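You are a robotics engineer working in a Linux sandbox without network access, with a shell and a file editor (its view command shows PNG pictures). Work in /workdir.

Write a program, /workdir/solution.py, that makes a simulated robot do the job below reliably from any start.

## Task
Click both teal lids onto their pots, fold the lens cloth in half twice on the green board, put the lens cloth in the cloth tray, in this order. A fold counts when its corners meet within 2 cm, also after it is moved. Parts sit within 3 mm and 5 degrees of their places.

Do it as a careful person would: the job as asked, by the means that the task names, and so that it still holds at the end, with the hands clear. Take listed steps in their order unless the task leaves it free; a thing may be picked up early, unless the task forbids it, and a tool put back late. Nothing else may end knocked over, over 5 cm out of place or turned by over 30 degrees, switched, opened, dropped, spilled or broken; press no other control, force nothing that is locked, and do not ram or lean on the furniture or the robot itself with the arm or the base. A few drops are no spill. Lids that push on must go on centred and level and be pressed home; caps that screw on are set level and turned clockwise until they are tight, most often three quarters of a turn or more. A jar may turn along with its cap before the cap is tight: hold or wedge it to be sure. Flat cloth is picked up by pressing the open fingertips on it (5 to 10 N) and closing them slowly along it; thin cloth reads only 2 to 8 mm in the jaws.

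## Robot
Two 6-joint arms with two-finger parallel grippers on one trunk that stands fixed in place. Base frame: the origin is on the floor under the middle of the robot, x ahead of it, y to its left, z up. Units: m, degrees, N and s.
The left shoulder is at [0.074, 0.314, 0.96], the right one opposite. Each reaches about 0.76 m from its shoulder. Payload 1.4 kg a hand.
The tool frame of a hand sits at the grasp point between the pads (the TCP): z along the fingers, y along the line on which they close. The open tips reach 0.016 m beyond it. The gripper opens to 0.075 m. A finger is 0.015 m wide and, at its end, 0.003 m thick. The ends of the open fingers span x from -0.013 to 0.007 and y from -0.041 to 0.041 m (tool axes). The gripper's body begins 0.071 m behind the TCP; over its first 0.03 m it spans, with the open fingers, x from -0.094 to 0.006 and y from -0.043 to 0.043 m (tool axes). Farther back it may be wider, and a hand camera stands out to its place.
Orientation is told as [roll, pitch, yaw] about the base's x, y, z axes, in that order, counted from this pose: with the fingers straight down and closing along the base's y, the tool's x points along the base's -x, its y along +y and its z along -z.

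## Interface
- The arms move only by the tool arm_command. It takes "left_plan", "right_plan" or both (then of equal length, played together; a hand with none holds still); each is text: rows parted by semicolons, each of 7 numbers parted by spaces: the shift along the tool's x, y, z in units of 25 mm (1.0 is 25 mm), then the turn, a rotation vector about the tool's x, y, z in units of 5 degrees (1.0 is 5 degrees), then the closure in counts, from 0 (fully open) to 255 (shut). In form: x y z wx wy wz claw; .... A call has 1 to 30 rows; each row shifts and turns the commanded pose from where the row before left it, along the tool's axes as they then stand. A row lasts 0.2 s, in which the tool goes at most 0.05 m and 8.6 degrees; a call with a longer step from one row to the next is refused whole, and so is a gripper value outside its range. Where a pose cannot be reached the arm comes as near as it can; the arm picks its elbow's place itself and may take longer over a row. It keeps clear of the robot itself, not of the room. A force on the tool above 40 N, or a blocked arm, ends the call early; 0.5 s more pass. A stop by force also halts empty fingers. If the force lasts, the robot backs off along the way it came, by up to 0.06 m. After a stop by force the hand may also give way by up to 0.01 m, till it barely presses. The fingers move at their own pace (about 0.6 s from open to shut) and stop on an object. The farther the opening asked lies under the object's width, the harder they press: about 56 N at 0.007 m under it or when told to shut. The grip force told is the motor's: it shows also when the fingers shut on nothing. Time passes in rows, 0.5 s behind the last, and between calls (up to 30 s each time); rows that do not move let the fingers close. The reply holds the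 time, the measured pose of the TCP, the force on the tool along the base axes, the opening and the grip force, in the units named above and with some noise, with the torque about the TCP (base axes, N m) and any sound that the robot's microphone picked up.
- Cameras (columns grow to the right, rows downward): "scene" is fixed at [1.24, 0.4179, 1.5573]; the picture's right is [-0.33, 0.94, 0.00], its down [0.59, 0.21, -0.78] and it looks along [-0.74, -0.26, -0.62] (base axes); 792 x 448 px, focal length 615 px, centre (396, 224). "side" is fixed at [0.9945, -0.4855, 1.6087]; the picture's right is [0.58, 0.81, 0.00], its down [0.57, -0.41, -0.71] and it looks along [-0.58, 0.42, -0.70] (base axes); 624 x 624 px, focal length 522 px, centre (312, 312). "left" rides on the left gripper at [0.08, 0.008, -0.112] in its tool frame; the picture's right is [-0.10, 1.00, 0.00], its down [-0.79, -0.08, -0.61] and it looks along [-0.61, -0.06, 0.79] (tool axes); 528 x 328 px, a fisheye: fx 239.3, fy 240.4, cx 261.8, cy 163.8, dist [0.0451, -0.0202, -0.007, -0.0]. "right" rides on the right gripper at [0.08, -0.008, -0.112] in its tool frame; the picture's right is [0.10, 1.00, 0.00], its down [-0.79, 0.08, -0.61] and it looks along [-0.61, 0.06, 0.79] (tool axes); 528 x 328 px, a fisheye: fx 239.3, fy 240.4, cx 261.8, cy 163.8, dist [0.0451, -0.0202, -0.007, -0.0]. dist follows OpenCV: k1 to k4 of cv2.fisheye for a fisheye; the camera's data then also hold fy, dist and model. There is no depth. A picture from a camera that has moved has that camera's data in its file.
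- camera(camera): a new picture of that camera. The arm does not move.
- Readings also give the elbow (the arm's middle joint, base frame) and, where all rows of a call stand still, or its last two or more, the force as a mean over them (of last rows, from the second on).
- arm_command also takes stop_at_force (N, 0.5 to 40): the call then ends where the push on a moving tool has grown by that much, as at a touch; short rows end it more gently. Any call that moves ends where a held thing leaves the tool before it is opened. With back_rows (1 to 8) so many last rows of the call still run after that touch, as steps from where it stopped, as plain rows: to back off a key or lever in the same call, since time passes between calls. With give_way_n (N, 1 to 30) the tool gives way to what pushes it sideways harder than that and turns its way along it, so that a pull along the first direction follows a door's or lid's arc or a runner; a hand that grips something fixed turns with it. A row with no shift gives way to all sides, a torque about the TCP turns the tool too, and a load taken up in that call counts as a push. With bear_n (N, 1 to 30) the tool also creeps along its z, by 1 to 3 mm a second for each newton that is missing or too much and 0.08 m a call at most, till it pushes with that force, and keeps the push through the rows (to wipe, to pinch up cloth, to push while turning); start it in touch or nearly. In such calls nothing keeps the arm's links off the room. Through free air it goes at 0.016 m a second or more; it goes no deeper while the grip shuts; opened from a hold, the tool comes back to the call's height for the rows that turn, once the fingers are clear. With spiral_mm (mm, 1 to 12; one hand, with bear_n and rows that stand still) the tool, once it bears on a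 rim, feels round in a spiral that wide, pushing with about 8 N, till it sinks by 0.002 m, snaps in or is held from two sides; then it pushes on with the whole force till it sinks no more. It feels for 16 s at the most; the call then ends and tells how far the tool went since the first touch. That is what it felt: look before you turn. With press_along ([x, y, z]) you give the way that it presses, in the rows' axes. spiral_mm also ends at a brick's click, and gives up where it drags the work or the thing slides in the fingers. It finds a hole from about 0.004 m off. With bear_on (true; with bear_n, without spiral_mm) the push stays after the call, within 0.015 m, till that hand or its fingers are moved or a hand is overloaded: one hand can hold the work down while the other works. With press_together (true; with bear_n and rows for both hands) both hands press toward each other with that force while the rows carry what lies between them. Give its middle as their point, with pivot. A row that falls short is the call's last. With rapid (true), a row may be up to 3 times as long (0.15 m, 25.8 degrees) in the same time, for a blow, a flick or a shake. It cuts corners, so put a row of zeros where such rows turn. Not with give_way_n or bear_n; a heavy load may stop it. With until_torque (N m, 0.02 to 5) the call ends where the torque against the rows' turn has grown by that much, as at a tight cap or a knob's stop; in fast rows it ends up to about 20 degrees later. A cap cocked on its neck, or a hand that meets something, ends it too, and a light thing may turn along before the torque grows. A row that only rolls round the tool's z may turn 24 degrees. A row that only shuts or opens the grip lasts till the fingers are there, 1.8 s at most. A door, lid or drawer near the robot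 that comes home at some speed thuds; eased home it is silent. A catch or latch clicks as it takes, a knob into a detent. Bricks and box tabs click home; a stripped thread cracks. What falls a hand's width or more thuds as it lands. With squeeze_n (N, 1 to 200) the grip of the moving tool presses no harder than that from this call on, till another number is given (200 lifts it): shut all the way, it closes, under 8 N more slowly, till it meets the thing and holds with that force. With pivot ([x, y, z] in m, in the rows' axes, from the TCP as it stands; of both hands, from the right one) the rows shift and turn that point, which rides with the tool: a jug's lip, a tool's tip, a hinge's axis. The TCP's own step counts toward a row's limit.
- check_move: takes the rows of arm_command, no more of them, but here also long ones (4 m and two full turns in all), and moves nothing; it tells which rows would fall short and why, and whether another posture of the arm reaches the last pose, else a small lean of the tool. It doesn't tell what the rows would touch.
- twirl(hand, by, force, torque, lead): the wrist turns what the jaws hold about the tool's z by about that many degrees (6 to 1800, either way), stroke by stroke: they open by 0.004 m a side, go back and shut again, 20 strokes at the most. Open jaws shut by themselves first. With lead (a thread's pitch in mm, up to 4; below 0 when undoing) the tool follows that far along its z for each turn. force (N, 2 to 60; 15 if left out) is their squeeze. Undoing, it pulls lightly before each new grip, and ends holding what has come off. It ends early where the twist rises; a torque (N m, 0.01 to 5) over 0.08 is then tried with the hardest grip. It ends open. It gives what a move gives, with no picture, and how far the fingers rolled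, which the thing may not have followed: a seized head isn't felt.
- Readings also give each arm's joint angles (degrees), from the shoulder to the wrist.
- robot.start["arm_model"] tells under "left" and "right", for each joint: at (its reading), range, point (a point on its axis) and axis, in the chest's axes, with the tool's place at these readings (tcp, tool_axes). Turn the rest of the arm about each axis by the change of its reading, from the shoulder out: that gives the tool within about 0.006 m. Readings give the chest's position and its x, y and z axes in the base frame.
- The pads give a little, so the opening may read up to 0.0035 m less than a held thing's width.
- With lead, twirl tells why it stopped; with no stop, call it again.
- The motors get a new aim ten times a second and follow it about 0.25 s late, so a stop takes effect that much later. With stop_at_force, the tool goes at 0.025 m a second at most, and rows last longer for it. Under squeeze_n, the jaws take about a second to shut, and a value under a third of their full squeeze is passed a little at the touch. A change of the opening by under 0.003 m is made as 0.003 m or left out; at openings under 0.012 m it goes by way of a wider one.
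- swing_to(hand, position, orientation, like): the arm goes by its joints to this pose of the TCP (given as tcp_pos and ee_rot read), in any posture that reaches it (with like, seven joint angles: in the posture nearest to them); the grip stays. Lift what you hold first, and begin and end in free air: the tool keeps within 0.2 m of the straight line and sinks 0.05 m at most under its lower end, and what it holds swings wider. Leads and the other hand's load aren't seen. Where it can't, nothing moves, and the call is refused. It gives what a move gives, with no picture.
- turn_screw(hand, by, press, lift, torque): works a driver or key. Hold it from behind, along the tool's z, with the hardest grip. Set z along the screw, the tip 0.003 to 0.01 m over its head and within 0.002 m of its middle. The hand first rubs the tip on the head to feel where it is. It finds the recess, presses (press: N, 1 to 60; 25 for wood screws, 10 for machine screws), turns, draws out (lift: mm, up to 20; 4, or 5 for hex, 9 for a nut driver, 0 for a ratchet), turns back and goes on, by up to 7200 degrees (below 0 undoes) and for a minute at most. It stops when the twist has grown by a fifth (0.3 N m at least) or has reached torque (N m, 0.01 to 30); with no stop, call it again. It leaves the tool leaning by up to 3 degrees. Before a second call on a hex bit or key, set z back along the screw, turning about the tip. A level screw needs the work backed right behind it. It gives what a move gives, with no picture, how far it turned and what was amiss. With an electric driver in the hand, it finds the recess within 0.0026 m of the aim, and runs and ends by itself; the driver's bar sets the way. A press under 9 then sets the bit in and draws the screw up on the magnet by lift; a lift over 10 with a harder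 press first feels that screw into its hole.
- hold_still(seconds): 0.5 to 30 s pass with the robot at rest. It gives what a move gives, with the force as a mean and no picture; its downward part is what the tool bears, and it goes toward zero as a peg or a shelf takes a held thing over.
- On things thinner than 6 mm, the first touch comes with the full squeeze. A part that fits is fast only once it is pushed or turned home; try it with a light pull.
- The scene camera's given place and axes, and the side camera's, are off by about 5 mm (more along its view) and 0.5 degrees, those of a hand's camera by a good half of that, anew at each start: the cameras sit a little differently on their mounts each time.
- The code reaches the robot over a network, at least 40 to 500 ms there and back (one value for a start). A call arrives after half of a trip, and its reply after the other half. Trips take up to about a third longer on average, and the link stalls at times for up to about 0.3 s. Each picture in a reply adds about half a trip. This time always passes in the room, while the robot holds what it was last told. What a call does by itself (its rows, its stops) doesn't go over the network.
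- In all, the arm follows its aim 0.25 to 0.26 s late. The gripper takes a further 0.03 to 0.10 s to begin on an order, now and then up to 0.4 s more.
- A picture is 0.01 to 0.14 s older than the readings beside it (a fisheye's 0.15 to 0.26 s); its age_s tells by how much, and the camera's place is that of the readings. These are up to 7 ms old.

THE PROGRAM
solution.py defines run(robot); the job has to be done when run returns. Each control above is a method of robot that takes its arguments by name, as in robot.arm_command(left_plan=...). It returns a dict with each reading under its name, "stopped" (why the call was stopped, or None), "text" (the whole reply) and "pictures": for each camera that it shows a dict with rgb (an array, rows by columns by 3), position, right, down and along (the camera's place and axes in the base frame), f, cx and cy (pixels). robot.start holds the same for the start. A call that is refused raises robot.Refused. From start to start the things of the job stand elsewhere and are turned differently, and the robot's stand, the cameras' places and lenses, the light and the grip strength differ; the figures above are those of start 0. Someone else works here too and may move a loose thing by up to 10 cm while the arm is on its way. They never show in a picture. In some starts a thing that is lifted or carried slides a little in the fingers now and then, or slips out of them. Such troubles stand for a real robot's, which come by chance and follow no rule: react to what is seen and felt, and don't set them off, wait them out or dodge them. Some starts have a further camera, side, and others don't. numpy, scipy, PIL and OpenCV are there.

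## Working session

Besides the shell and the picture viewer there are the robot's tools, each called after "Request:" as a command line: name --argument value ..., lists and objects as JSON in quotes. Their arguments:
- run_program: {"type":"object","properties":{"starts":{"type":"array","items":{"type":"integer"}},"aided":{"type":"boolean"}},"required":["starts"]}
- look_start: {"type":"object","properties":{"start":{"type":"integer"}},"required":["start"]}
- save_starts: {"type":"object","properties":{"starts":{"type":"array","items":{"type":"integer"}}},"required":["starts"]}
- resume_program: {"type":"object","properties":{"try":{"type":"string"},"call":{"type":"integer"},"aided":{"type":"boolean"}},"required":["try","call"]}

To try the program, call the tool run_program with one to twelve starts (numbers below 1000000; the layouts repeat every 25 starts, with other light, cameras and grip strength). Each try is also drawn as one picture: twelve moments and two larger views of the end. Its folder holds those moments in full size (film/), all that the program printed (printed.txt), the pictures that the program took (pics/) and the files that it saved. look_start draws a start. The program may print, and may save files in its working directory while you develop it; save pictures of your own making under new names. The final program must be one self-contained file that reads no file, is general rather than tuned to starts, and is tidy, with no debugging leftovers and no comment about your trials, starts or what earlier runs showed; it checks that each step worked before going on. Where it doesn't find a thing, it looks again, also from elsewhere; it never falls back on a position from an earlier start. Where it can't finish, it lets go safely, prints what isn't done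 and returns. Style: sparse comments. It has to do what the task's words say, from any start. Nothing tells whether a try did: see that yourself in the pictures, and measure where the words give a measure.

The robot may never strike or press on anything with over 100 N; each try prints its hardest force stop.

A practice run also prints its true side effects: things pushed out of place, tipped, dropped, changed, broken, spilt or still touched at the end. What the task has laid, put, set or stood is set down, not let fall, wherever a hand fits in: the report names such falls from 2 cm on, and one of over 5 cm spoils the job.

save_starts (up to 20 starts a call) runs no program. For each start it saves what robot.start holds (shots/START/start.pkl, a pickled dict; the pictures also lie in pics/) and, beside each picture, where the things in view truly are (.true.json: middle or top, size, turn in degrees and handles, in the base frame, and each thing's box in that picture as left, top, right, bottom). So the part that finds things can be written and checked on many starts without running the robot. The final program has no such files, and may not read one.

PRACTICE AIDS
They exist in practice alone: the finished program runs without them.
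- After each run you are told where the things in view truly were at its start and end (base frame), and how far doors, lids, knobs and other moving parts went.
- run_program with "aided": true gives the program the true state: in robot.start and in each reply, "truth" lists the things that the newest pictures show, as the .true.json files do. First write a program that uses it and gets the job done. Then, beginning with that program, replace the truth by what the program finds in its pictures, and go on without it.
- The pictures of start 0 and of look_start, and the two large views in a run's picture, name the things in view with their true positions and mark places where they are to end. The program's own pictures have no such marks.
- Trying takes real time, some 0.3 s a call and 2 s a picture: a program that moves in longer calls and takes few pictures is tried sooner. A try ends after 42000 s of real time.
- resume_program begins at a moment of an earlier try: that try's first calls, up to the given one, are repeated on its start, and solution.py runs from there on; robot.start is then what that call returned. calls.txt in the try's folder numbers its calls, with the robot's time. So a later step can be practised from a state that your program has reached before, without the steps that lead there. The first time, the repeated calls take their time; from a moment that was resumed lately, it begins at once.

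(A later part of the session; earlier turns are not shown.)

```bash
cd /workdir/dev; cat src/d_see.py src/f_cloth.py src/dbg.py
```

```text
# ---------------------------------------------------------------- seeing the cloth

SIDE = 0.32
TOP = Plan((0.2, -0.76), (0.86, 0.76), 0.002)


def cloth_map(view, board):
    """Cells of TOP that a picture shows as cloth, and those that it shows as bare board or wood."""
    beyond = board.beyond(TOP.xy)
    image, seen = TOP.draw(view, view.smooth(0.6), board.height(TOP.xy) + 0.002)
    r, g, b = image.transpose(2, 0, 1)
    tint = np.dstack([r - (g + b) / 2, 0.866 * (g - b)]) / (image.max(-1) + 8)[..., None]
    hue, strength = np.degrees(np.arctan2(tint[..., 1], tint[..., 0])), norm(tint)
    warm = seen & (hue > 20) & (hue < 66) & (strength > 0.2)

    def usual(cells, otherwise):
        return np.median(tint[cells], 0) if cells.sum() > 200 else otherwise

    def off(colour, palest, deepest):
        share = np.clip(tint @ colour / (colour @ colour), palest, deepest)
        return norm(tint - share[..., None] * colour)

    wood = usual(warm & (beyond > 0.01) & (strength < np.quantile(strength[warm], 0.97)) & (
        np.abs(board.local(TOP.xy)[..., 0]) < 0.3), 0.38 * toward(36))
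    yellow = usual(opened(warm & (hue > bearing(wood) + 4) & (strength > norm(wood) + 0.1), 2),
                   0.58 * toward(bearing(wood) + 11))
    from_cloth, from_wood = off(yellow, 0.55, 1.4), off(wood, 0.1, 1.7)
    on_board = (hue > 20) & (hue < 72) & (strength > 0.17)
    cloth = seen & np.where(beyond < -0.005, on_board, (from_cloth < from_wood) & (from_cloth < 0.09))
    green = (hue > 80) & (strength > 0.1) & (beyond < 0.005) & (g > 40)
    return cloth, seen & ~cloth & (green | (from_wood < 0.06) & (r > 60) & (strength > 0.12) & (beyond > -0.005))


class Shape:
    """The cloth's outline from above; what any picture shows as bare is left out."""

    def __init__(self, maps):
        cloth, bare = (np.any(parts, 0) for parts in zip(*maps))
        parts = blobs(opened(ndimage.binary_fill_holes(closed(opened(cloth & ~bare, 1), 2)), 2), 0.004 / TOP.cell ** 2)
        if not parts:
            raise Trouble("the cloth could not be found")
        self.mask = parts[0]
        self.area = self.mask.sum() * TOP.cell ** 2
        self.middle = TOP.xy[self.mask].mean(0)
        points = ndimage.gaussian_filter1d(TOP.place(outline(self.mask)), 1.2, axis=0, mode="wrap")[::-1]
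        run = np.r_[0, np.cumsum(norm(np.diff(points, axis=0)))]
        self.rim = np.c_[tuple(np.interp(np.arange(0, run[-1], TOP.cell), run, points[:, k]) for k in (0, 1))]
    def along(self, index, length):
        return self.rim[int(round(index + length / TOP.cell)) % len(self.rim)]

    def tips(self):
        ahead, behind = (unit(np.roll(self.rim, k, 0) - self.rim) for k in (-12, 12))
        convex = ahead[:, 0] * behind[:, 1] > ahead[:, 1] * behind[:, 0]
        sharp = np.where(convex, (ahead * behind).sum(1), -1)
        peaks = (sharp == ndimage.maximum_filter1d(sharp, 21, mode="wrap")) & (sharp > -0.7)
        return [Tip(self.rim, i) for i in np.flatnonzero(peaks)]


def fit_line(points):
    """A point of the line through these points, and its direction from the first to the last."""
    middle = points.mean(0)
    way = np.linalg.svd(points - middle, full_matrices=False)[2][0]
    return middle, way * np.sign(way @ (points[-1] - points[0]))


def meeting(a, b):
    return a[0] + a[1] * ((b[0] - a[0]) @ across(b[1])) / (a[1] @ across(b[1]) + 1e-9)


class Tip:
    """A point of the outline, with the ways its two edges leave it and how far they run straight."""

    def __init__(self, rim, index):
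        self.index = index
        sides = [rim[(index + sense * np.arange(len(rim) // 2)) % len(rim)] for sense in (1, -1)]
        lines = [fit_line(side[4:20]) for side in sides]
        self.ways = [line[1] for line in lines]
        self.angle = np.degrees(np.arccos(np.clip(self.ways[0] @ self.ways[1], -1, 1)))
        self.inward = unit(self.ways[0] + self.ways[1])
        self.place = meeting(*lines) if norm(meeting(*lines) - rim[index]) < 0.01 else rim[index]
        self.runs = [TOP.cell * next((k for k in range(8, len(side)) if np.abs(
            (side[3:k] - side[3]) @ across(unit(side[k] - side[3]))).max() > 0.003 + k * TOP.cell / 40), len(side))
            for side in sides]


class Box(Board):
    """The least rectangle about an outline, with its yaw near the board's."""

    def __init__(self, points, yaw):
        angle = cv2.minAreaRect((points * 1000).astype(np.float32))[2]
        super().__init__((0, 0), yaw + wrap(angle - yaw, 90))
        low, high = self.local(points).min(0), self.local(points).max(0)
        self.centre, self.half = self.place((low + high) / 2), (high - low) / 2


# ---------------------------------------------------------------- handling the cloth

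def leaning(hand, p, yaw, tilt=0.0):
    """Pose with the fingertips at p and about that yaw and tilt, leaning outward no more than reach asks."""
    out = heading(hand, p)
    R = aim(np.clip(wrap(yaw - out), -100, 100), tilt)
    poses = [with_tip_at(p, rot_z(out) @ rot_y(-lean) @ R) for lean in np.r_[0:100:2.5, 0:-40:-2.5]]
    return max(poses, key=lambda pose: min(leeway(hand, *pose), 4))


def touching(p, R):
    """Pose in which the lowest edge of the fingers' ends lies at p."""
    return p - R @ (TIP + vec(min(0.01, -R[2, 0] * 0.07), 0, 0)), R


def level_grip(hand, xy, ridges, turn=0.0, least_tilt=0.0):
    """Place, yaw and tilt for level jaws that pinch up a ridge along one of these bearings and can then turn."""
    out = heading(hand, xy)
    yaws = np.add.outer(ridges, np.arange(-180, 180, 7.5))
    costs = (np.abs(wrap(yaws - np.c_[ridges], 180)) + np.maximum(np.abs(wrap(yaws + turn - out)) - 90, 0)
             + np.abs(wrap(yaws - out)) / 20)
    for yaw in yaws.ravel()[np.argsort(costs.ravel())]:
        for tilt in np.arange(least_tilt, 41, 2.5):
            if all(leeway(hand, *touching(at(xy, z), aim(yaw, tilt))) > 1 for z in (TABLE_Z, BOARD_Z + 0.03)):
                return xy, wrap(yaw), tilt
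    raise Slip("the cloth is out of reach")


class Slip(Trouble):
    """The cloth is not held or does not lie as meant; another try may do better."""


class Cloth:
    """Pinches, carries and lays the cloth. A hand's pull is the bearing along which the cloth leaves it."""

    def __init__(self, arms, board):
        self.arms, self.board = arms, board
        self.held = {}  # For each hand that holds: its yaw less its pull, and the tilt that it keeps.
        self.shape = None

    def see(self):
        self.shape = Shape([cloth_map(self.arms.look(name), self.board) for name in self.arms.fixed])
        return self.shape

    def see_closely(self, hand="left"):
        arms = self.arms
        arms.swing({hand: overhead(arms, hand, at(self.see().middle, BOARD_Z), 0.3)}, rest=2)
        snap(arms, hand)  # DEBUG
        arms.park(hand)
        return self.shape

    def was_moved(self):
        bare = cloth_map(self.arms.look("scene"), self.board)[1] & (self.board.beyond(TOP.xy) < -0.005)
        return (bare & (cv2.erode(self.shape.mask.astype(np.uint8), disc(4)) > 0)).sum() > 80

    def spot(self, x, y, height):
        return at(self.board.place((x, y)), BOARD_Z + height)

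    def holds(self, hand):
        return self.arms.width(hand) > 0.0005

    def check(self, stopped=None):
        if stopped or not all(self.holds(hand) for hand in self.held):
            raise Slip(stopped or "the cloth is not in the fingers")

    def pinch(self, grips, pulls, width=0.04, force=7, keep_tilt=False):
        """grips hold for each hand the place, yaw and tilt of its jaws."""
        arms = self.arms

        def above(rise):
            return {hand: touching(at(xy, self.board.height(xy) + rise), aim(yaw, tilt))
                    for hand, (xy, yaw, tilt) in grips.items()}

        self.check(arms.swing({hand: (*leaning(hand, at(xy, BOARD_Z + 0.09), yaw, tilt), width)
                               for hand, (xy, yaw, tilt) in grips.items()}))
        self.check(arms.move({hand: [pose] for hand, pose in above(0.02).items()}, step=0.03, rest=1))
        if self.was_moved():
            raise Slip("the cloth was moved")
        arms.settle(above(0.016), 0.0015, 2)
        arms.move({hand: [pose] for hand, pose in above(0.003).items()}, step=0.008)
        for rows in (5, 1, 1):
            arms.press({hand: -force * UP for hand in grips}, pace=2)
            if not arms.grip({hand: 0.0 for hand in grips}, rows, squeeze_n=200):
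                break
            print('  closing stopped', [arms.width(h) for h in grips])  # DEBUG
            arms.opening.update({hand: arms.width(hand) for hand in grips})
        for h in grips if VERBOSE else (): print(f'  [{arms.robot.n}] pinch', h, 'yaw', round(grips[h][1]), 'tilt', grips[h][2], 'off', mm(arms.pose(h)[0] - above(0)[h][0]), 'w', arms.width(h))  # DEBUG
        arms.press({hand: 0 for hand in grips}, pace=4, rest=0)
        self.held.update({hand: (yaw - pulls[hand], tilt * keep_tilt) for hand, (_, yaw, tilt) in grips.items()})
        self.check(arms.move({hand: [pose] for hand, pose in above(0.025).items()}, step=0.012, rest=1))

    def pull(self, hand):
        return bearing(self.arms.aimed(hand)[1][:, 1]) - 90 - self.held[hand][0]

    def pose(self, hand, p, pull):
        twist, tilt = self.held[hand]
        return leaning(hand, p, pull + twist, tilt)

    def carry(self, paths, step=0.03, rest=0):
        """paths hold for each hand a list of the fingertips' places and pulls."""
        self.check(self.arms.move({hand: [self.pose(hand, *point) for point in path] for hand, path in paths.items()},
                                  step=step, rest=rest))

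    def taut(self, path, span):
        """Paths that keep both hands span apart; path lists their middle and the bearing from right to left."""
        return {hand: [(p + sense * at(toward(way), 0) * span / 2, way + 90 + 90 * sense) for p, way in path]
                for hand, sense in (("left", 1), ("right", -1))}

    def let_go(self, *hands, back=(0, 0), width=0.03):
        """Open, draw the fingers back and up out of the cloth, and park."""
        arms = self.arms
        arms.grip({hand: width for hand in hands}, 3)
        arms.move({hand: [self.pose(hand, arms.tip(hand) + at(back, rise), self.pull(hand)) for rise in (0.015, 0.08)]
                   for hand in hands}, step=0.025)
        for hand in hands:
            del self.held[hand]
        arms.park(*hands)

    def line(self):
        """The hands' middle, the bearing from the right to the left one, and their distance."""
        left, right = self.arms.tip("left"), self.arms.tip("right")
        return (left + right) / 2, bearing(left - right), norm(left - right)

    def lay(self, length, end, stretch=0.008, side=0.0):
        """Lift the cloth taut between the hands and trail it toward the robot, so that they end at that depth."""
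        (middle, way, span), yaw = self.line(), self.board.yaw + 90
        height = length + 0.03
        far = min(end + 1.3 * height, 0.17)
        self.carry(self.taut([(middle + 0.25 * length * UP, way), (middle + 0.75 * length * UP, way + 0.3 * wrap(yaw - way)),
                              (self.spot((far + end) / 2, side, height + 0.01), yaw), (self.spot(far, side, height), yaw)],
                             span + stretch), rest=3)
        self.carry(self.taut([(self.spot(far + (end - far) * t, side, height + (0.01 - height) * t), yaw)
                              for t in (0.25, 0.5, 0.75, 1)], span + stretch), rest=1)

    # ------------------------------------------------------------ spreading

    def pinch_corner(self, hand, tip, pull, later):
        """A ridge along one of its edges leaves a corner smooth."""
        grip = level_grip(hand, tip.place + 0.035 * tip.inward, [bearing(way) for way in tip.ways], later - pull)
        self.pinch({hand: grip}, {hand: pull})

    def pinch_edge(self, shape):
        """The right hand takes an edge a little way from a corner, so that the cloth will hang askew."""
        tip = min(shape.tips(), key=lambda tip: norm(tip.place) + max(abs(tip.angle - 90) - 12, 0) / 100)
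        side = int(np.argmax(tip.runs))
        sense, length = 1 - 2 * side, np.clip(tip.runs[side] - 0.01, 0.08, 0.1)
        way = unit(shape.along(tip.index, sense * length) - tip.place)
        pull = bearing(way) + sense * 50
        if VERBOSE: print('  corner', mm(tip.place), round(tip.angle), mm(tip.runs), 'side', side, 'pull', round(pull))  # DEBUG
        grip = level_grip("right", tip.place + length * way + 0.027 * sense * across(way), [pull], 90 - pull)
        self.pinch({"right": grip}, {"right": pull})

    def trail(self):
        """Hang the cloth from the right hand and draw it over the board; returns the corner that trails."""
        arms, depth, way = self.arms, -0.08, self.board.yaw + 90
        for _ in range(3):
            here, pull, start = arms.tip("right"), self.pull("right"), self.spot(depth, 0.13, 0.41)
            self.carry({"right": [(at(here + (start - here) * t, z), pull)
                                  for t, z in ((0, 0.88), (0.15, 1.05), (0.4, 1.17))]})
            self.check(arms.swing({"right": self.pose("right", start, way)}, rest=3))
            self.carry({"right": [(self.spot(depth, y, z), way) for y, z in (
                (0.13, 0.37), (0.08, 0.33), (-0.02, 0.27), (-0.1, 0.19), (-0.18, 0.11), (-0.26, 0.04))]}, rest=1)
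            hand = arms.tip("right")[:2]
            tip = max(self.see().tips(), key=lambda tip: (tip.place - hand) @ toward(way))
            note(self, 'trail')  # DEBUG
            x = self.board.local(tip.place)[0]
            if VERBOSE: print('  tail', mm(tip.place), round(tip.angle), mm(tip.runs), 'from hand', mm(norm(tip.place - hand)), 'x', mm(x))  # DEBUG
            if x > -0.16 and norm(tip.place - BASE["left"][:2]) < 0.62:
                return tip
            depth = np.clip(depth - 0.7 * (x + 0.08), -0.15, 0)
        raise Slip("no corner came within reach")

    def spread(self):
        self.pinch_edge(self.see())
        tip = self.trail()
        self.pinch_corner("left", tip, bearing(self.arms.tip("right")[:2] - tip.place), -90)
        self.lay(0.24, -0.17, 0.012)
        self.let_go("right")
        hand = self.arms.tip("left")[:2]
        tip = max(self.see().tips(), key=lambda tip: self.board.local(tip.place)[0])
        note(self, 'triangle')  # DEBUG
        if VERBOSE: print('  apex', mm(tip.place), round(tip.angle), mm(tip.runs), 'from hand', mm(norm(tip.place - hand)))  # DEBUG
        self.pinch_corner("right", tip, bearing(hand - tip.place), 90)
        self.lay(0.29, -0.18)
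        self.let_go(*HANDS)
        note(self, 'flat')  # DEBUG

    # ------------------------------------------------------------ folding

    def far_corners(self, shape):
        """The far left and far right corners."""
        tips = shape.tips()
        return [max(tips, key=lambda tip: self.board.local(tip.place) @ (1, sense)) for sense in (1, -1)]

    def halve(self):
        """Hang the flat cloth from the middles of its sides and lay it down doubled."""
        shape, middles = self.see(), {}
        for hand, tip, sense in zip(HANDS, self.far_corners(shape), (1, -1)):
            rim = [shape.along(tip.index, sense * length) for length in np.arange(0.1, 0.3, TOP.cell)]
            middles[hand] = min(rim, key=lambda p: abs(norm(p - tip.place) - SIDE / 2 + 0.002))
            print('  far corner', mm(tip.place), round(tip.angle), mm(tip.runs), end=' ')  # DEBUG
        way = unit(middles["left"] - middles["right"])
        print('across', mm(norm(middles["left"] - middles["right"])))  # DEBUG
        line = bearing(way)
        self.pinch({hand: level_grip(hand, middles[hand] - sense * 0.016 * way, [line], self.board.yaw + 90 - line)
                    for hand, sense in (("left", 1), ("right", -1))}, {"left": line + 180, "right": line}, 0.045)
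        self.lay(0.14, -0.14, side=-0.042)
        self.let_go(*HANDS, back=-0.04 * toward(self.board.yaw), width=0.018)
        note(self, 'half')  # DEBUG

    def quarter(self, box):
        """Hang the doubled cloth from the middles of its long edges and lay it down toward the left."""
        out, way = toward(box.yaw), toward(box.yaw + 90)
        # The pinched edge stands stiff, so that the crease forms ahead of the fingers.
        self.pinch({"left": (box.place((0.008 - box.half[0], -0.031)), box.yaw - 45, 38),
                    "right": (box.place((box.half[0] - 0.012, -0.027)), box.yaw + 88, 38)},
                   {"left": box.yaw, "right": box.yaw + 180}, 0.052, 12, keep_tilt=True)
        middle, line, span = self.line()
        self.held = {hand: (twist + box.yaw - line - 180, tilt) for hand, (twist, tilt) in self.held.items()}
        end = np.clip(0.02 - self.board.centre[1], -0.02, 0.12) - self.board.local(middle)[1]

        def along(path):
            return self.taut([(at(middle[:2] + y * way, BOARD_Z + z), line) for y, z in path], span + 0.01)

        self.carry(along([(0, 0.1), (-0.02, 0.21), (end - 0.24, 0.2)]), rest=3)
        self.carry(along([(end - 0.24 * (1 - t), 0.2 - 0.188 * t) for t in (0.25, 0.5, 0.75, 1)]), rest=1)
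        self.let_go(*HANDS)
        note(self, 'quarter')  # DEBUG

VERBOSE=1

import json as _json, pickle as _pickle, os as _os
class Spy:
    """Development only: logs calls and keeps the truth."""
    def __init__(s,robot):
        s.r=robot; s.start=robot.start; s.Refused=robot.Refused; s.n=0; s.f=open('log.jsonl','w'); s.truth={}; s.keep(robot.start); s.t=0; s.npic=0
    def keep(s,r):
        new={}
        for t in r.get('truth') or []:
            if 'centre' in t: new.setdefault(t['name'],[]).append(t)
        s.truth.update(new)
    def __getattr__(s,name):
        def f(**k):
            r=getattr(s.r,name)(**k); s.n+=1; s.keep(r); s.t=r.get('time',s.t)
            d={a:b for a,b in r.items() if a not in('pictures','text','truth')}; d['n']=s.n; d['call']=name
            d['args']={a:(b if not a.endswith('_plan') else b.count(';')+1) for a,b in k.items()}
            d['truth']=[t for n in('lens cloth','teal lid','lens pad holder','green board','cloth tray') for t in s.truth.get(n,[])]
            s.f.write(_json.dumps(d,default=lambda o:np.asarray(o).tolist())+'\n'); s.f.flush()
            return r
        return f
def mm(v): return np.round(np.asarray(v)*1000).astype(int).tolist()
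def cloth_truth(spy): return spy.truth['lens cloth'][0]
def say_cloth(spy,t=''):
    c=cloth_truth(spy); print(f'[{spy.n}]',t,'corners',mm(c['own_corners']),'open',c['lies_open'],'top',c['top_z'])
def say_hand(arms,h,t=''):
    r=arms.reply; print(f'[{arms.robot.n}]',t,h,'tip',mm(arms.tip(h)),'F',r.get(h+'_mean force',r[h+'_force']),'w',r[h+'_width'],r[h+'_finger_force'],r['stopped'] or '')
_shots=[]
def snap(arms,*cams):
    for c in cams or arms.fixed:
        v=arms.look(c); _shots.append((arms.robot.n,c,v))
    _pickle.dump([(n,c,dict(v.__dict__)) for n,c,v in _shots],open('snaps.pkl','wb'))
def save_cal(arms,board,key):
    _os.makedirs('/workdir/dev/cal',exist_ok=True)
    _pickle.dump(({h:(m.errors,m.mount) for h,m in arms.models.items()},arms.fixed_poses,board.centre,board.yaw),open(f'/workdir/dev/cal/{key}.pkl','wb'))
def run_key(): return _os.path.basename(_os.getcwd()).split('start')[1].split('_')[0]
def load_cal(robot):
    st=dict(robot.start); sh=_pickle.load(open(f'/workdir/shots/{run_key()}/start.pkl','rb'))
    keep=robot.start; robot.start=sh; arms=Arms(robot); robot.start=keep
    if 'left_tcp_pos' not in keep: keep=robot.hold_still(seconds=0.5)
    arms.reply=keep; arms.asked={h:arms.reading(h) for h in HANDS}; arms.opening={h:(0.0 if keep[h+'_finger_force']>3 else min(FULL_WIDTH,arms.width(h))) for h in HANDS}
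    m,arms.fixed_poses,c,y=_pickle.load(open(f'/workdir/dev/cal/{run_key()}.pkl','rb'))
    for h in HANDS: arms.models[h].errors,arms.models[h].mount=m[h]
    return arms,Board(c,y)
Spy.lids=lambda s:[(mm(l['centre']),l['tilt']) for l in s.truth.get('teal lid',[])]
def note(cl,t,*cams):
    a=cl.arms; snap(a,*(cams or ['scene'])); c=cloth_truth(a.robot); P=np.array(c['own_corners']); x=''
    if t=='half':
        k=np.argsort(P[:,1]); x=f'pairs {mm(P[k[2]]-P[k[3]])} {mm(P[k[0]]-P[k[1]])}'
    if t in('quarter','tray'): x=f'GAP {mm(norm(P[:,None]-P[None]).max())} rel {mm(P[:,:2]-P[:,:2].mean(0))}'
    print(f'[{a.robot.n}] t{round(a.robot.t)}',t,x or mm(cl.board.local(P)),'open',c['lies_open'],'top',mm(c['top_z']-BOARD_Z),*[f'{h[0]}:w{a.width(h)}' for h in cl.held])
def begin(robot):
    spy=Spy(robot)
    if _os.path.exists(f'/workdir/dev/cal/{run_key()}.pkl'):
        arms,board=load_cal(spy)
        if spy.start.get('time',1)==0: arms.park(*HANDS)
    else:
        arms=Arms(spy); board=rough_board(arms.look('scene')); arms.park(*HANDS); board,ok=calibrate(arms,board); print('calibrated',ok); save_cal(arms,board,run_key())
    return arms,board
```

```bash
cd /workdir/dev; cat src/e_q.py; cat x b; cat src/e_l.py; cat z.py
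```

```text
def true_box(cl):
    snap(cl.arms,'scene'); c=np.array(cloth_truth(cl.arms.robot)['own_corners'])[:,:2]; k=np.argsort(c[:,1]); r,l=c[k[:2]].mean(0),c[k[2:]].mean(0); w=unit(l-r); o=-across(w)
    b=Board((l+r)/2-o*.079,bearing(o)); return b
def edge_near(cl,h,point,out,reach=.04):
    cloth,bare=cloth_map(cl.arms.look(h),cl.board); d=TOP.xy[opened(cloth,1)&(cv2.dilate(opened(bare,1).astype(np.uint8),disc(1))>0)]-point
    off=d@toward(out); off=off[(np.abs(d@across(toward(out)))<reach)&(np.abs(off)<.025)]
    return np.median(off)+.001 if len(off)>5 else 0.
def scoop(cl,T,force=12,pre=.005,gain=.8,pics=True,gap=.012,last=.014,steps=3):
    """T: hand -> (edge point, outward bearing, inner, yaw, tilt)"""
    arms=cl.arms; O={h:at(toward(t[1]),0) for h,t in T.items()}; Rs={h:aim(t[3],t[4]) for h,t in T.items()}
    C={h:Rs[h][:,1]*np.sign(Rs[h][:,1]@O[h]) for h in T}; W={h:(t[2]+gap)/(C[h]@O[h]) for h,t in T.items()}
    I={h:at(t[0],BOARD_Z)-O[h]*t[2] for h,t in T.items()}; ab=lambda r:{h:touching(I[h]+C[h]*W[h]/2+r*UP,Rs[h]) for h in T}
    print('leeway',{h:round(leeway(h,*p)) for h,p in ab(0).items()},end=' ')
    arms.swing({h:(*p,W[h]) for h,p in ab(.09).items()}); arms.move({h:[p] for h,p in ab(.02).items()},rest=2)
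    for h,t in T.items(): d=edge_near(cl,h,t[0],t[1]); I[h]=I[h]+O[h]*d; print('edge',mm(d),end=' ')
    arms.move({h:[p] for h,p in ab(.016).items()}); arms.settle(ab(.014),.0015,2); arms.move({h:[p] for h,p in ab(.003).items()},step=.008); arms.press({h:-force*UP for h in T},pace=2)
    inn=lambda h:arms.tip(h)@C[h]-arms.width(h)/2; i0={h:inn(h) for h in T}; z=np.zeros(3); log=[mm(arms.pose(h)[0]-ab(0)[h][0]) for h in T]
    arms.send({h:[(arms.asked[h][1].T@(-C[h]*pre),z,W[h])] for h in T})
    if pics: snap(arms,*T)
    for ws in zip(*[list(np.linspace(W[h],last,steps+1)[1:])+[0] for h in T]):
        rows={}
        for h,w in zip(T,ws): s=(arms.opening[h]-w)/2+gain*np.clip(inn(h)-i0[h],-.005,.005); rows[h]=[(arms.asked[h][1].T@(-C[h]*s),z,arms.opening[h]),(z,z,w)]
        st=arms.send(rows,squeeze_n=200)
        if st: log.append('stop'); arms.press({h:-force*UP for h in T},pace=2)
    if st: arms.grip({h:0 for h in T})
    print(f'[{arms.robot.n}] scoop',log,[(mm(inn(h)-i0[h]),arms.width(h)) for h in T])
    if pics: snap(arms,*T)
    arms.press({h:0 for h in T},pace=4,rest=0)
    for h in T: arms.asked[h]=arms.reading(h)
    return {h:at(arms.tip(h),BOARD_Z) for h in T}
def vee(cl,pts,span,yaws,tilt=38,**k):
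    """pts: (middle, bearing from right to left)"""
    G={h:[leaning(h,p+s*at(toward(w),0)*span/2,yaws[h],tilt) for p,w in pts] for h,s in(('left',1),('right',-1))}
    m=min(leeway(h,*p) for h in G for p in G[h])
    if m<0: print('short',round(m))
    return cl.arms.move(G,**{'step':.03,**k})
def mline(P): return (P['left']+P['right'])/2,bearing(P['left']-P['right'])%360,norm(P['left']-P['right'])
def orbit(cl,inner=.024,linner=.022,turn=-90,end=-.13,pull=.002,off=0):
    arms=cl.arms; b=true_box(cl); yaws={'left':b.yaw-80,'right':b.yaw+88}
    P=scoop(cl,{'left':(b.place((-.079,off)),b.yaw+180,linner,yaws['left'],38),'right':(b.place((.079,off)),b.yaw,inner,yaws['right'],38)})
    m,w,span=mline(P); span+=pull; V=lambda pts,**k:vee(cl,pts,span,yaws,**k); H=.18; far=end+1.3*H
    V([(m+.04*UP,w),(m+.11*UP,w),(m+.19*UP,w)],rest=1); snap(arms,'scene')
    top=cl.spot(far,0,H); V([(m+.19*UP+(top-m-.19*UP)*t,w+turn*t) for t in(.25,.5,.75,1)],rest=3); snap(arms,'scene','side')
    for ts in((.25,.5),(.75,1)): V([(cl.spot(far+(end-far)*t,0,H+(.012-H)*t),w+turn) for t in ts],rest=1); snap(arms,'scene')
    note(cl,'quarter','side'); arms.grip({h:.02 for h in P}); V([(cl.spot(end-.035,0,z),w+turn) for z in(.025,.09)],step=.02); arms.park(*HANDS); note(cl,'quarter','scene','side')
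def ends(cl,inner=.024,linner=.022,near=.016):
    b=true_box(cl); yaws={'left':b.yaw-80,'right':b.yaw+88}
    P=scoop(cl,{'left':(b.place((-.079,.158-near)),b.yaw+180,linner,yaws['left'],38),'right':(b.place((.079,.158-near)),b.yaw,inner,yaws['right'],38)})
    return b,yaws,mline(P)
def direct(cl,pull=.002,near=.016,high=.125,land=.016,**k):
    arms=cl.arms; b,yaws,(m,w,span)=ends(cl,near=near,**k); V=lambda pts,**k:vee(cl,pts,span+pull,yaws,**k); Y=at(toward(b.yaw+90),0); D=.316-near-land
    arc=[(m-Y*D*(1-np.cos(a))/2+UP*(high*np.sin(a)+.014*a/np.pi),w) for a in np.radians(np.arange(22.5,181,22.5))]
    for i in(0,2,4,6): V(arc[i:i+2],rest=1,step=.025); snap(arms,'scene')
    note(cl,'quarter','side'); arms.grip({h:.025 for h in HANDS}); V([(arc[-1][0]-.035*Y+z*UP,w) for z in(.008,.09)],step=.015); arms.park(*HANDS); note(cl,'quarter','scene','side')
def slay(cl,pull=.002,near=.02,**k):
    arms=cl.arms; b,yaws,(m,w,span)=ends(cl,near=near,**k); V=lambda pts,**k:vee(cl,pts,span+pull,yaws,**k); Y=at(toward(b.yaw+90),0); Q=lambda y,z:(m+y*Y+z*UP,w)
    V([Q(-.01,.05),Q(-.05,.17),Q(-.06,.33),Q(.02,.33),Q(.02,.305)],rest=3); snap(arms,'scene')
    V([Q(-.06,.265),Q(-.14,.205),Q(-.2,.15)],rest=2); snap(arms,'scene','side')
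    c=np.array(cloth_truth(arms.robot)['own_corners']); c=c[np.argsort(c[:,2])[:2]]; ye=((c-m)@Y).mean(); print('free end',mm(b.local(c)),mm(ye)); ye-=near
    V([Q(ye-.11,.135),Q(ye-.04,.09)],rest=1); snap(arms,'scene'); V([Q(ye-.008,.045),Q(ye,.014)],rest=1,step=.02); snap(arms,'scene')
    note(cl,'quarter','side'); arms.grip({h:.025 for h in HANDS}); V([Q(ye+.03,.025),Q(ye+.03,.09)],step=.015); arms.park(*HANDS); note(cl,'quarter','scene','side')
def seen_box(cl):
    S=cl.see(); b=Box(S.rim,cl.board.yaw); print('box',mm(2*b.half),'at',mm(cl.board.local(b.centre)),'yaw',round(b.yaw-cl.board.yaw,1),'fill',round(S.area/4/b.half.prod(),2)); return b
def rehang(cl,h='right',side=1,go=1,end=.1,inner=.034,tilt=15,H=.18,x=-.05,shake=0,opening=.03,roll=0,pics=1):
    arms=cl.arms; b=seen_box(cl); yaw=cl.board.yaw
    P=scoop(cl,{h:(b.place((0,side*(b.half[1]-.003))),b.yaw+90*side,inner,b.yaw,tilt)},gap=.016,pics=False)[h]
    L=lambda p,r=0:(lambda q,Q:with_tip_at(p,Q@q[1]))(leaning(h,p,yaw,tilt),rot_exp(at(toward(yaw),0)*np.radians(-go*r))); far=end-go*1.3*H; Y=at(toward(b.yaw+90),0)*side
    arms.go(h,L(P+.04*UP-.01*Y),L(P+.11*UP-.05*Y),L(P+(H+.02)*UP-.08*Y),L(cl.spot(x,far,H+.02)),*[L(cl.spot(x,far+d,H+.02)) for d in(.04,0,.04,0)*shake],L(cl.spot(x,far,H)),step=.035,rest=3)
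    if pics: snap(arms,'scene','side')
    for ts in((.25,.5),(.75,1)):
        arms.go(h,*[L(cl.spot(x,far+(end-far)*t,H+(.012-H)*t),roll*t) for t in ts],step=.03,rest=1)
        if pics: snap(arms,'scene')
    arms.grip({h:opening}); arms.go(h,L(cl.spot(x,end+go*.015,.02),roll),L(cl.spot(x,end+go*.02,.09),roll),step=.02); arms.park(h); note(cl,'quarter','scene','side')
def ridge(cl,h,xy,yaw,tilt,width=.045,force=10):
    arms=cl.arms; R=aim(yaw,tilt); ab=lambda r:touching(at(xy,BOARD_Z+r),R)
    arms.swing({h:(*ab(.09),width)}); arms.go(h,ab(.02),rest=1); arms.settle({h:ab(.016)},.0015,2); arms.go(h,ab(.003),step=.008)
    for rows in(5,1,1):
        arms.press({h:-force*UP},pace=2)
        if not arms.grip({h:0.},rows,squeeze_n=200): break
    arms.press({h:0},pace=4,rest=0); print('ridge',mm(arms.pose(h)[0]-ab(0)[0]),arms.width(h)); arms.asked[h]=arms.reading(h); return at(arms.tip(h),BOARD_Z)
def mid2(cl,turn=-90,twist=0,off=0,inner=.036,inset=.008,pull=.006,H=.18,lw=.045):
    arms=cl.arms; b=true_box(cl)
    P=scoop(cl,{'right':(b.place((.079,off)),b.yaw,inner,b.yaw+88,38)},pics=False); P['left']=ridge(cl,'left',b.place((inset-.079,off)),b.yaw,30,lw); snap(arms,'left')
    m,w,span=mline(P); span+=pull
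    def V(pts,**k):
        G={h:[leaning(h,p+s*at(toward(w+turn*t),0)*span/2,b.yaw+(turn*t if s>0 else 88+twist*t),30 if s>0 else 38) for p,t in pts] for h,s in(('left',1),('right',-1))}
        arms.move(G,**{'step':.03,**k})
    D=at(toward(w+turn-90)*(-1 if turn<-45 else 1),0)*(1 if turn>-45 else -1); D=at(toward(b.yaw+(180 if turn<-45 else 90)),0)
    end=cl.spot(-.13,0,.012) if turn<-45 else m+D*.13+.012*UP; top=end-D*1.3*H+UP*(H-.012)
    V([(m+.04*UP,0),(m+.11*UP,0),(m+.19*UP,0)],rest=1); snap(arms,'scene')
    V([(m+.19*UP+(top-m-.19*UP)*t,t) for t in(.25,.5,.75,1)],rest=3); snap(arms,'scene','side')
    for ts in((.25,.5),(.75,1)): V([(top+(end-top)*t,1) for t in ts],rest=1); snap(arms,'scene')
    note(cl,'quarter','side'); arms.grip({h:.03 for h in P}); V([(end+D*.02+z*UP,1) for z in(.015,.09)],step=.02); arms.park(*HANDS); note(cl,'quarter','scene','side'); seen_box(cl)
def rl(h,p,yaw,roll,tilt):
    Q=rot_exp(at(toward(yaw),0)*np.radians(roll))
    return max((with_tip_at(p,Q@aim(yaw,t)) for t in np.arange(tilt,60,2.5)),key=lambda q:min(leeway(h,*q),4))
def flip3(cl,h='right',end=1,x=.035,high=.12,tilt=15,land=.03,roll=45,inner=.036,low=.014,sweep=(.02,-.045)):
    arms=cl.arms; b=true_box(cl); X,Y=at(toward(b.yaw),0),at(toward(b.yaw+90),0)*end
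    P=scoop(cl,{h:(b.place((x,.158*end)),b.yaw+90*end,inner,b.yaw,tilt)},pics=False)[h]; G=at(b.place((x,(land-.158)*end)),BOARD_Z+low)
    arc=[rl(h,P+(G-P)*(1-np.cos(a))/2+UP*high*np.sin(a),b.yaw,end*roll*a/np.pi,tilt) for a in np.radians(np.arange(22.5,181,22.5))]
    for i in(0,2,4,6): arms.go(h,*arc[i:i+2],step=.025,rest=1); snap(arms,'scene')
    arms.settle({h:arc[-1]},.002,2); note(cl,'quarter','side'); arms.grip({h:.012}); p,R=arc[-1]; d=sweep[0]*X+sweep[1]*Y
    arms.go(h,(p+d,R),(p+d+.07*UP,R),step=.01); arms.park(h); note(cl,'quarter','scene','side'); seen_box(cl)
def slay1(cl,h='right',x=.02,tilt=15,inner=.036,land=.032):
    arms=cl.arms; b=true_box(cl); X,Y=at(toward(b.yaw),0),at(toward(b.yaw+90),0)
    m=scoop(cl,{h:(b.place((x,.158)),b.yaw+90,inner,b.yaw,tilt)},pics=False)[h]; Q=lambda y,z,x=0:rl(h,m+y*Y+z*UP+x*X,b.yaw,0,tilt)
    arms.go(h,Q(-.01,.05),Q(-.05,.17),Q(-.06,.32),Q(.04,.32),Q(.04,.295),step=.03,rest=3); snap(arms,'scene')
    arms.go(h,Q(-.04,.255),Q(-.12,.195),Q(-.17,.135),step=.03,rest=2); snap(arms,'scene','side')
    c=np.array(cloth_truth(arms.robot)['own_corners']); c=c[np.argsort(c[:,2])[:2]]; ye=((c-m)@Y).mean()-land; xe=((c-m)@X).mean()-.079+x; print('free end',mm(b.local(c)))
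    arms.go(h,Q(ye-.09,.125,xe),Q(ye-.02,.09,xe),Q(ye+.02,.06,xe),step=.025,rest=1); snap(arms,'scene'); arms.go(h,Q(ye+.015,.035,xe),Q(ye,.014,xe),rest=1,step=.012); arms.settle({h:Q(ye,.014,xe)},.002,2)
    note(cl,'quarter','scene'); arms.go(h,(*Q(ye+.02,.016,xe),.05),step=.007,rest=2); arms.go(h,Q(ye+.02,.09,xe),step=.02); arms.park(h); note(cl,'quarter','scene','side'); seen_box(cl)
def faces(cl,b,roll=56,w=.024,x=0,path=((.005,.001),(.009,.008),(.011,.016),(.022,.018)),pics=True):
    arms=cl.arms; h='right'; yaw=b.yaw; Y=at(toward(yaw+90),0); c=Y*np.cos(np.radians(roll))+UP*np.sin(np.radians(roll))
    E=at(b.place((x,-.158)),TABLE_Z); print('overhang',mm(-.18-cl.board.local(E)[1]))
    low=lambda y,z,w=w:rl(h,E+Y*y+UP*(z+.0025)+c*w/2,yaw,roll,0)
    def say(t,g): print(f'[{arms.robot.n}]',t,'off',mm(arms.pose(h)[0]-g[0]),'w',arms.width(h),end=' | '); pics and snap(arms,h)
    arms.swing({h:(*low(-.025,.09),w)}); arms.go(h,low(-.012,.012),step=.025,rest=1); arms.settle({h:low(-.012,.012)})
    arms.go(h,low(-.012,-.007),step=.005,rest=1); g=low(-.012,0); say('touch',g); dz=arms.pose(h)[0][2]-g[0][2]; E=E+UP*dz
    arms.go(h,low(-.01,.004),step=.01); arms.settle({h:low(-.008,.001)})
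    for p in path: arms.go(h,low(*p),step=.005,rest=1); arms.settle({h:low(*p)},.0015,1); say('in',low(*p))
    y,z=path[-1]; arms.go(h,(*low(y,z,.013),.013),(*low(y,z,0),0),step=.004,rest=3,squeeze_n=200); say('shut',low(y,z,0)); print()
    return E+Y*y+UP*(z+.0025-dz)
def flip(cl,b,P,roll=56,end_roll=-45,x=0,land=.018,low=.014,high=.135,stops=(2,4,6,8)):
    arms=cl.arms; h='right'; G=at(b.place((x,.158-land)),BOARD_Z+low); Y=at(toward(b.yaw+90),0)
    arc=[rl(h,P+(G-P)*(1-np.cos(a))/2+UP*high*np.sin(a),b.yaw,np.clip(90-np.degrees(a),end_roll,roll),0) for a in np.radians(np.arange(22.5,181,22.5))]
    for i,j in zip((0,)+stops,stops): arms.go(h,*arc[i:j],step=.025,rest=1); snap(arms,'scene')
    arms.settle({h:arc[-1]},.002,2); note(cl,'quarter','side'); arms.grip({h:.014}); p,R=arc[-1]
    arms.go(h,(p+.03*Y+.012*UP,R),(p+.04*Y+.07*UP,R),step=.012); arms.park(h); note(cl,'quarter','scene','side'); seen_box(cl)
#!/bin/bash
cd /workdir/dev; printf 'def run(robot):\n    arms,board=begin(robot); cl=Cloth(arms,board); %s\n' "$1" > src/e_p.py; ./b e_q.py e_p.py
#!/bin/bash
cd /workdir/dev; ./build.sh a_geo.py b_robot.py c_lids.py d_see.py f_cloth.py dbg.py "$@"
def run(robot):
    spy=Spy(robot); arms=Arms(spy)
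    board=rough_board(View(robot.start['pictures']['scene']))
    arms.park('left'); board,ok=calibrate(arms,board); save_cal(arms,board,run_key()); print('cal',ok,spy.n)
    Lids(arms,board).run(); arms.park('left'); snap(arms,'scene')
exec(open('dl.py').read())
# z.py run[,run] cols size width [cams]: pictures cropped about the cloth, with its true corners
cols=int(sys.argv[2]); S=int(sys.argv[3]); W=float(sys.argv[4]); ims=[]; sel=sys.argv[5].split(',') if len(sys.argv)>5 else None
for pre in sys.argv[1].split(','):
  for run in sorted(os.path.basename(g) for g in glob.glob(f'/workdir/runs/{pre}*')):
    L={d['n']:d for d in map(json.loads,open(f'../runs/{run}/log.jsonl'))}; sn=snaps(run)
    for n,cam,v in sn[-int(os.environ.get('LAST',0)):]:
        if sel and cam not in sel and str(n) not in sel: continue
        T=[t for t in L[n]['truth'] if t['name']=='lens cloth']
        c=np.array(T[0]['centre'])+vec(0,0,.01); u=v.pixel(c); k=S/(W*v.focal[0]/norm(c-v.p))
        if cam in HANDS: u=v.pixel(v.tool[0]+v.tool[1]@TIP); k=S/float(os.environ.get("PX",400))
        o=vec(S/2,S*.42); im=cv2.warpAffine(v.rgb,np.c_[k*np.eye(2),o-k*u],(S,int(S*.8)),flags=cv2.INTER_CUBIC)
        for j,p in enumerate(T[0]['own_corners']): w=tuple(np.round((v.pixel(p)-u)*k+o).astype(int).tolist()); cv2.circle(im,w,3,(255,0,0),1); cv2.putText(im,str(j),w,0,.45,(255,0,0),1)
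        ims.append(label(im,f'{run} {n} {cam}'))
grid(ims,min(cols,len(ims)),'s1.png')
```

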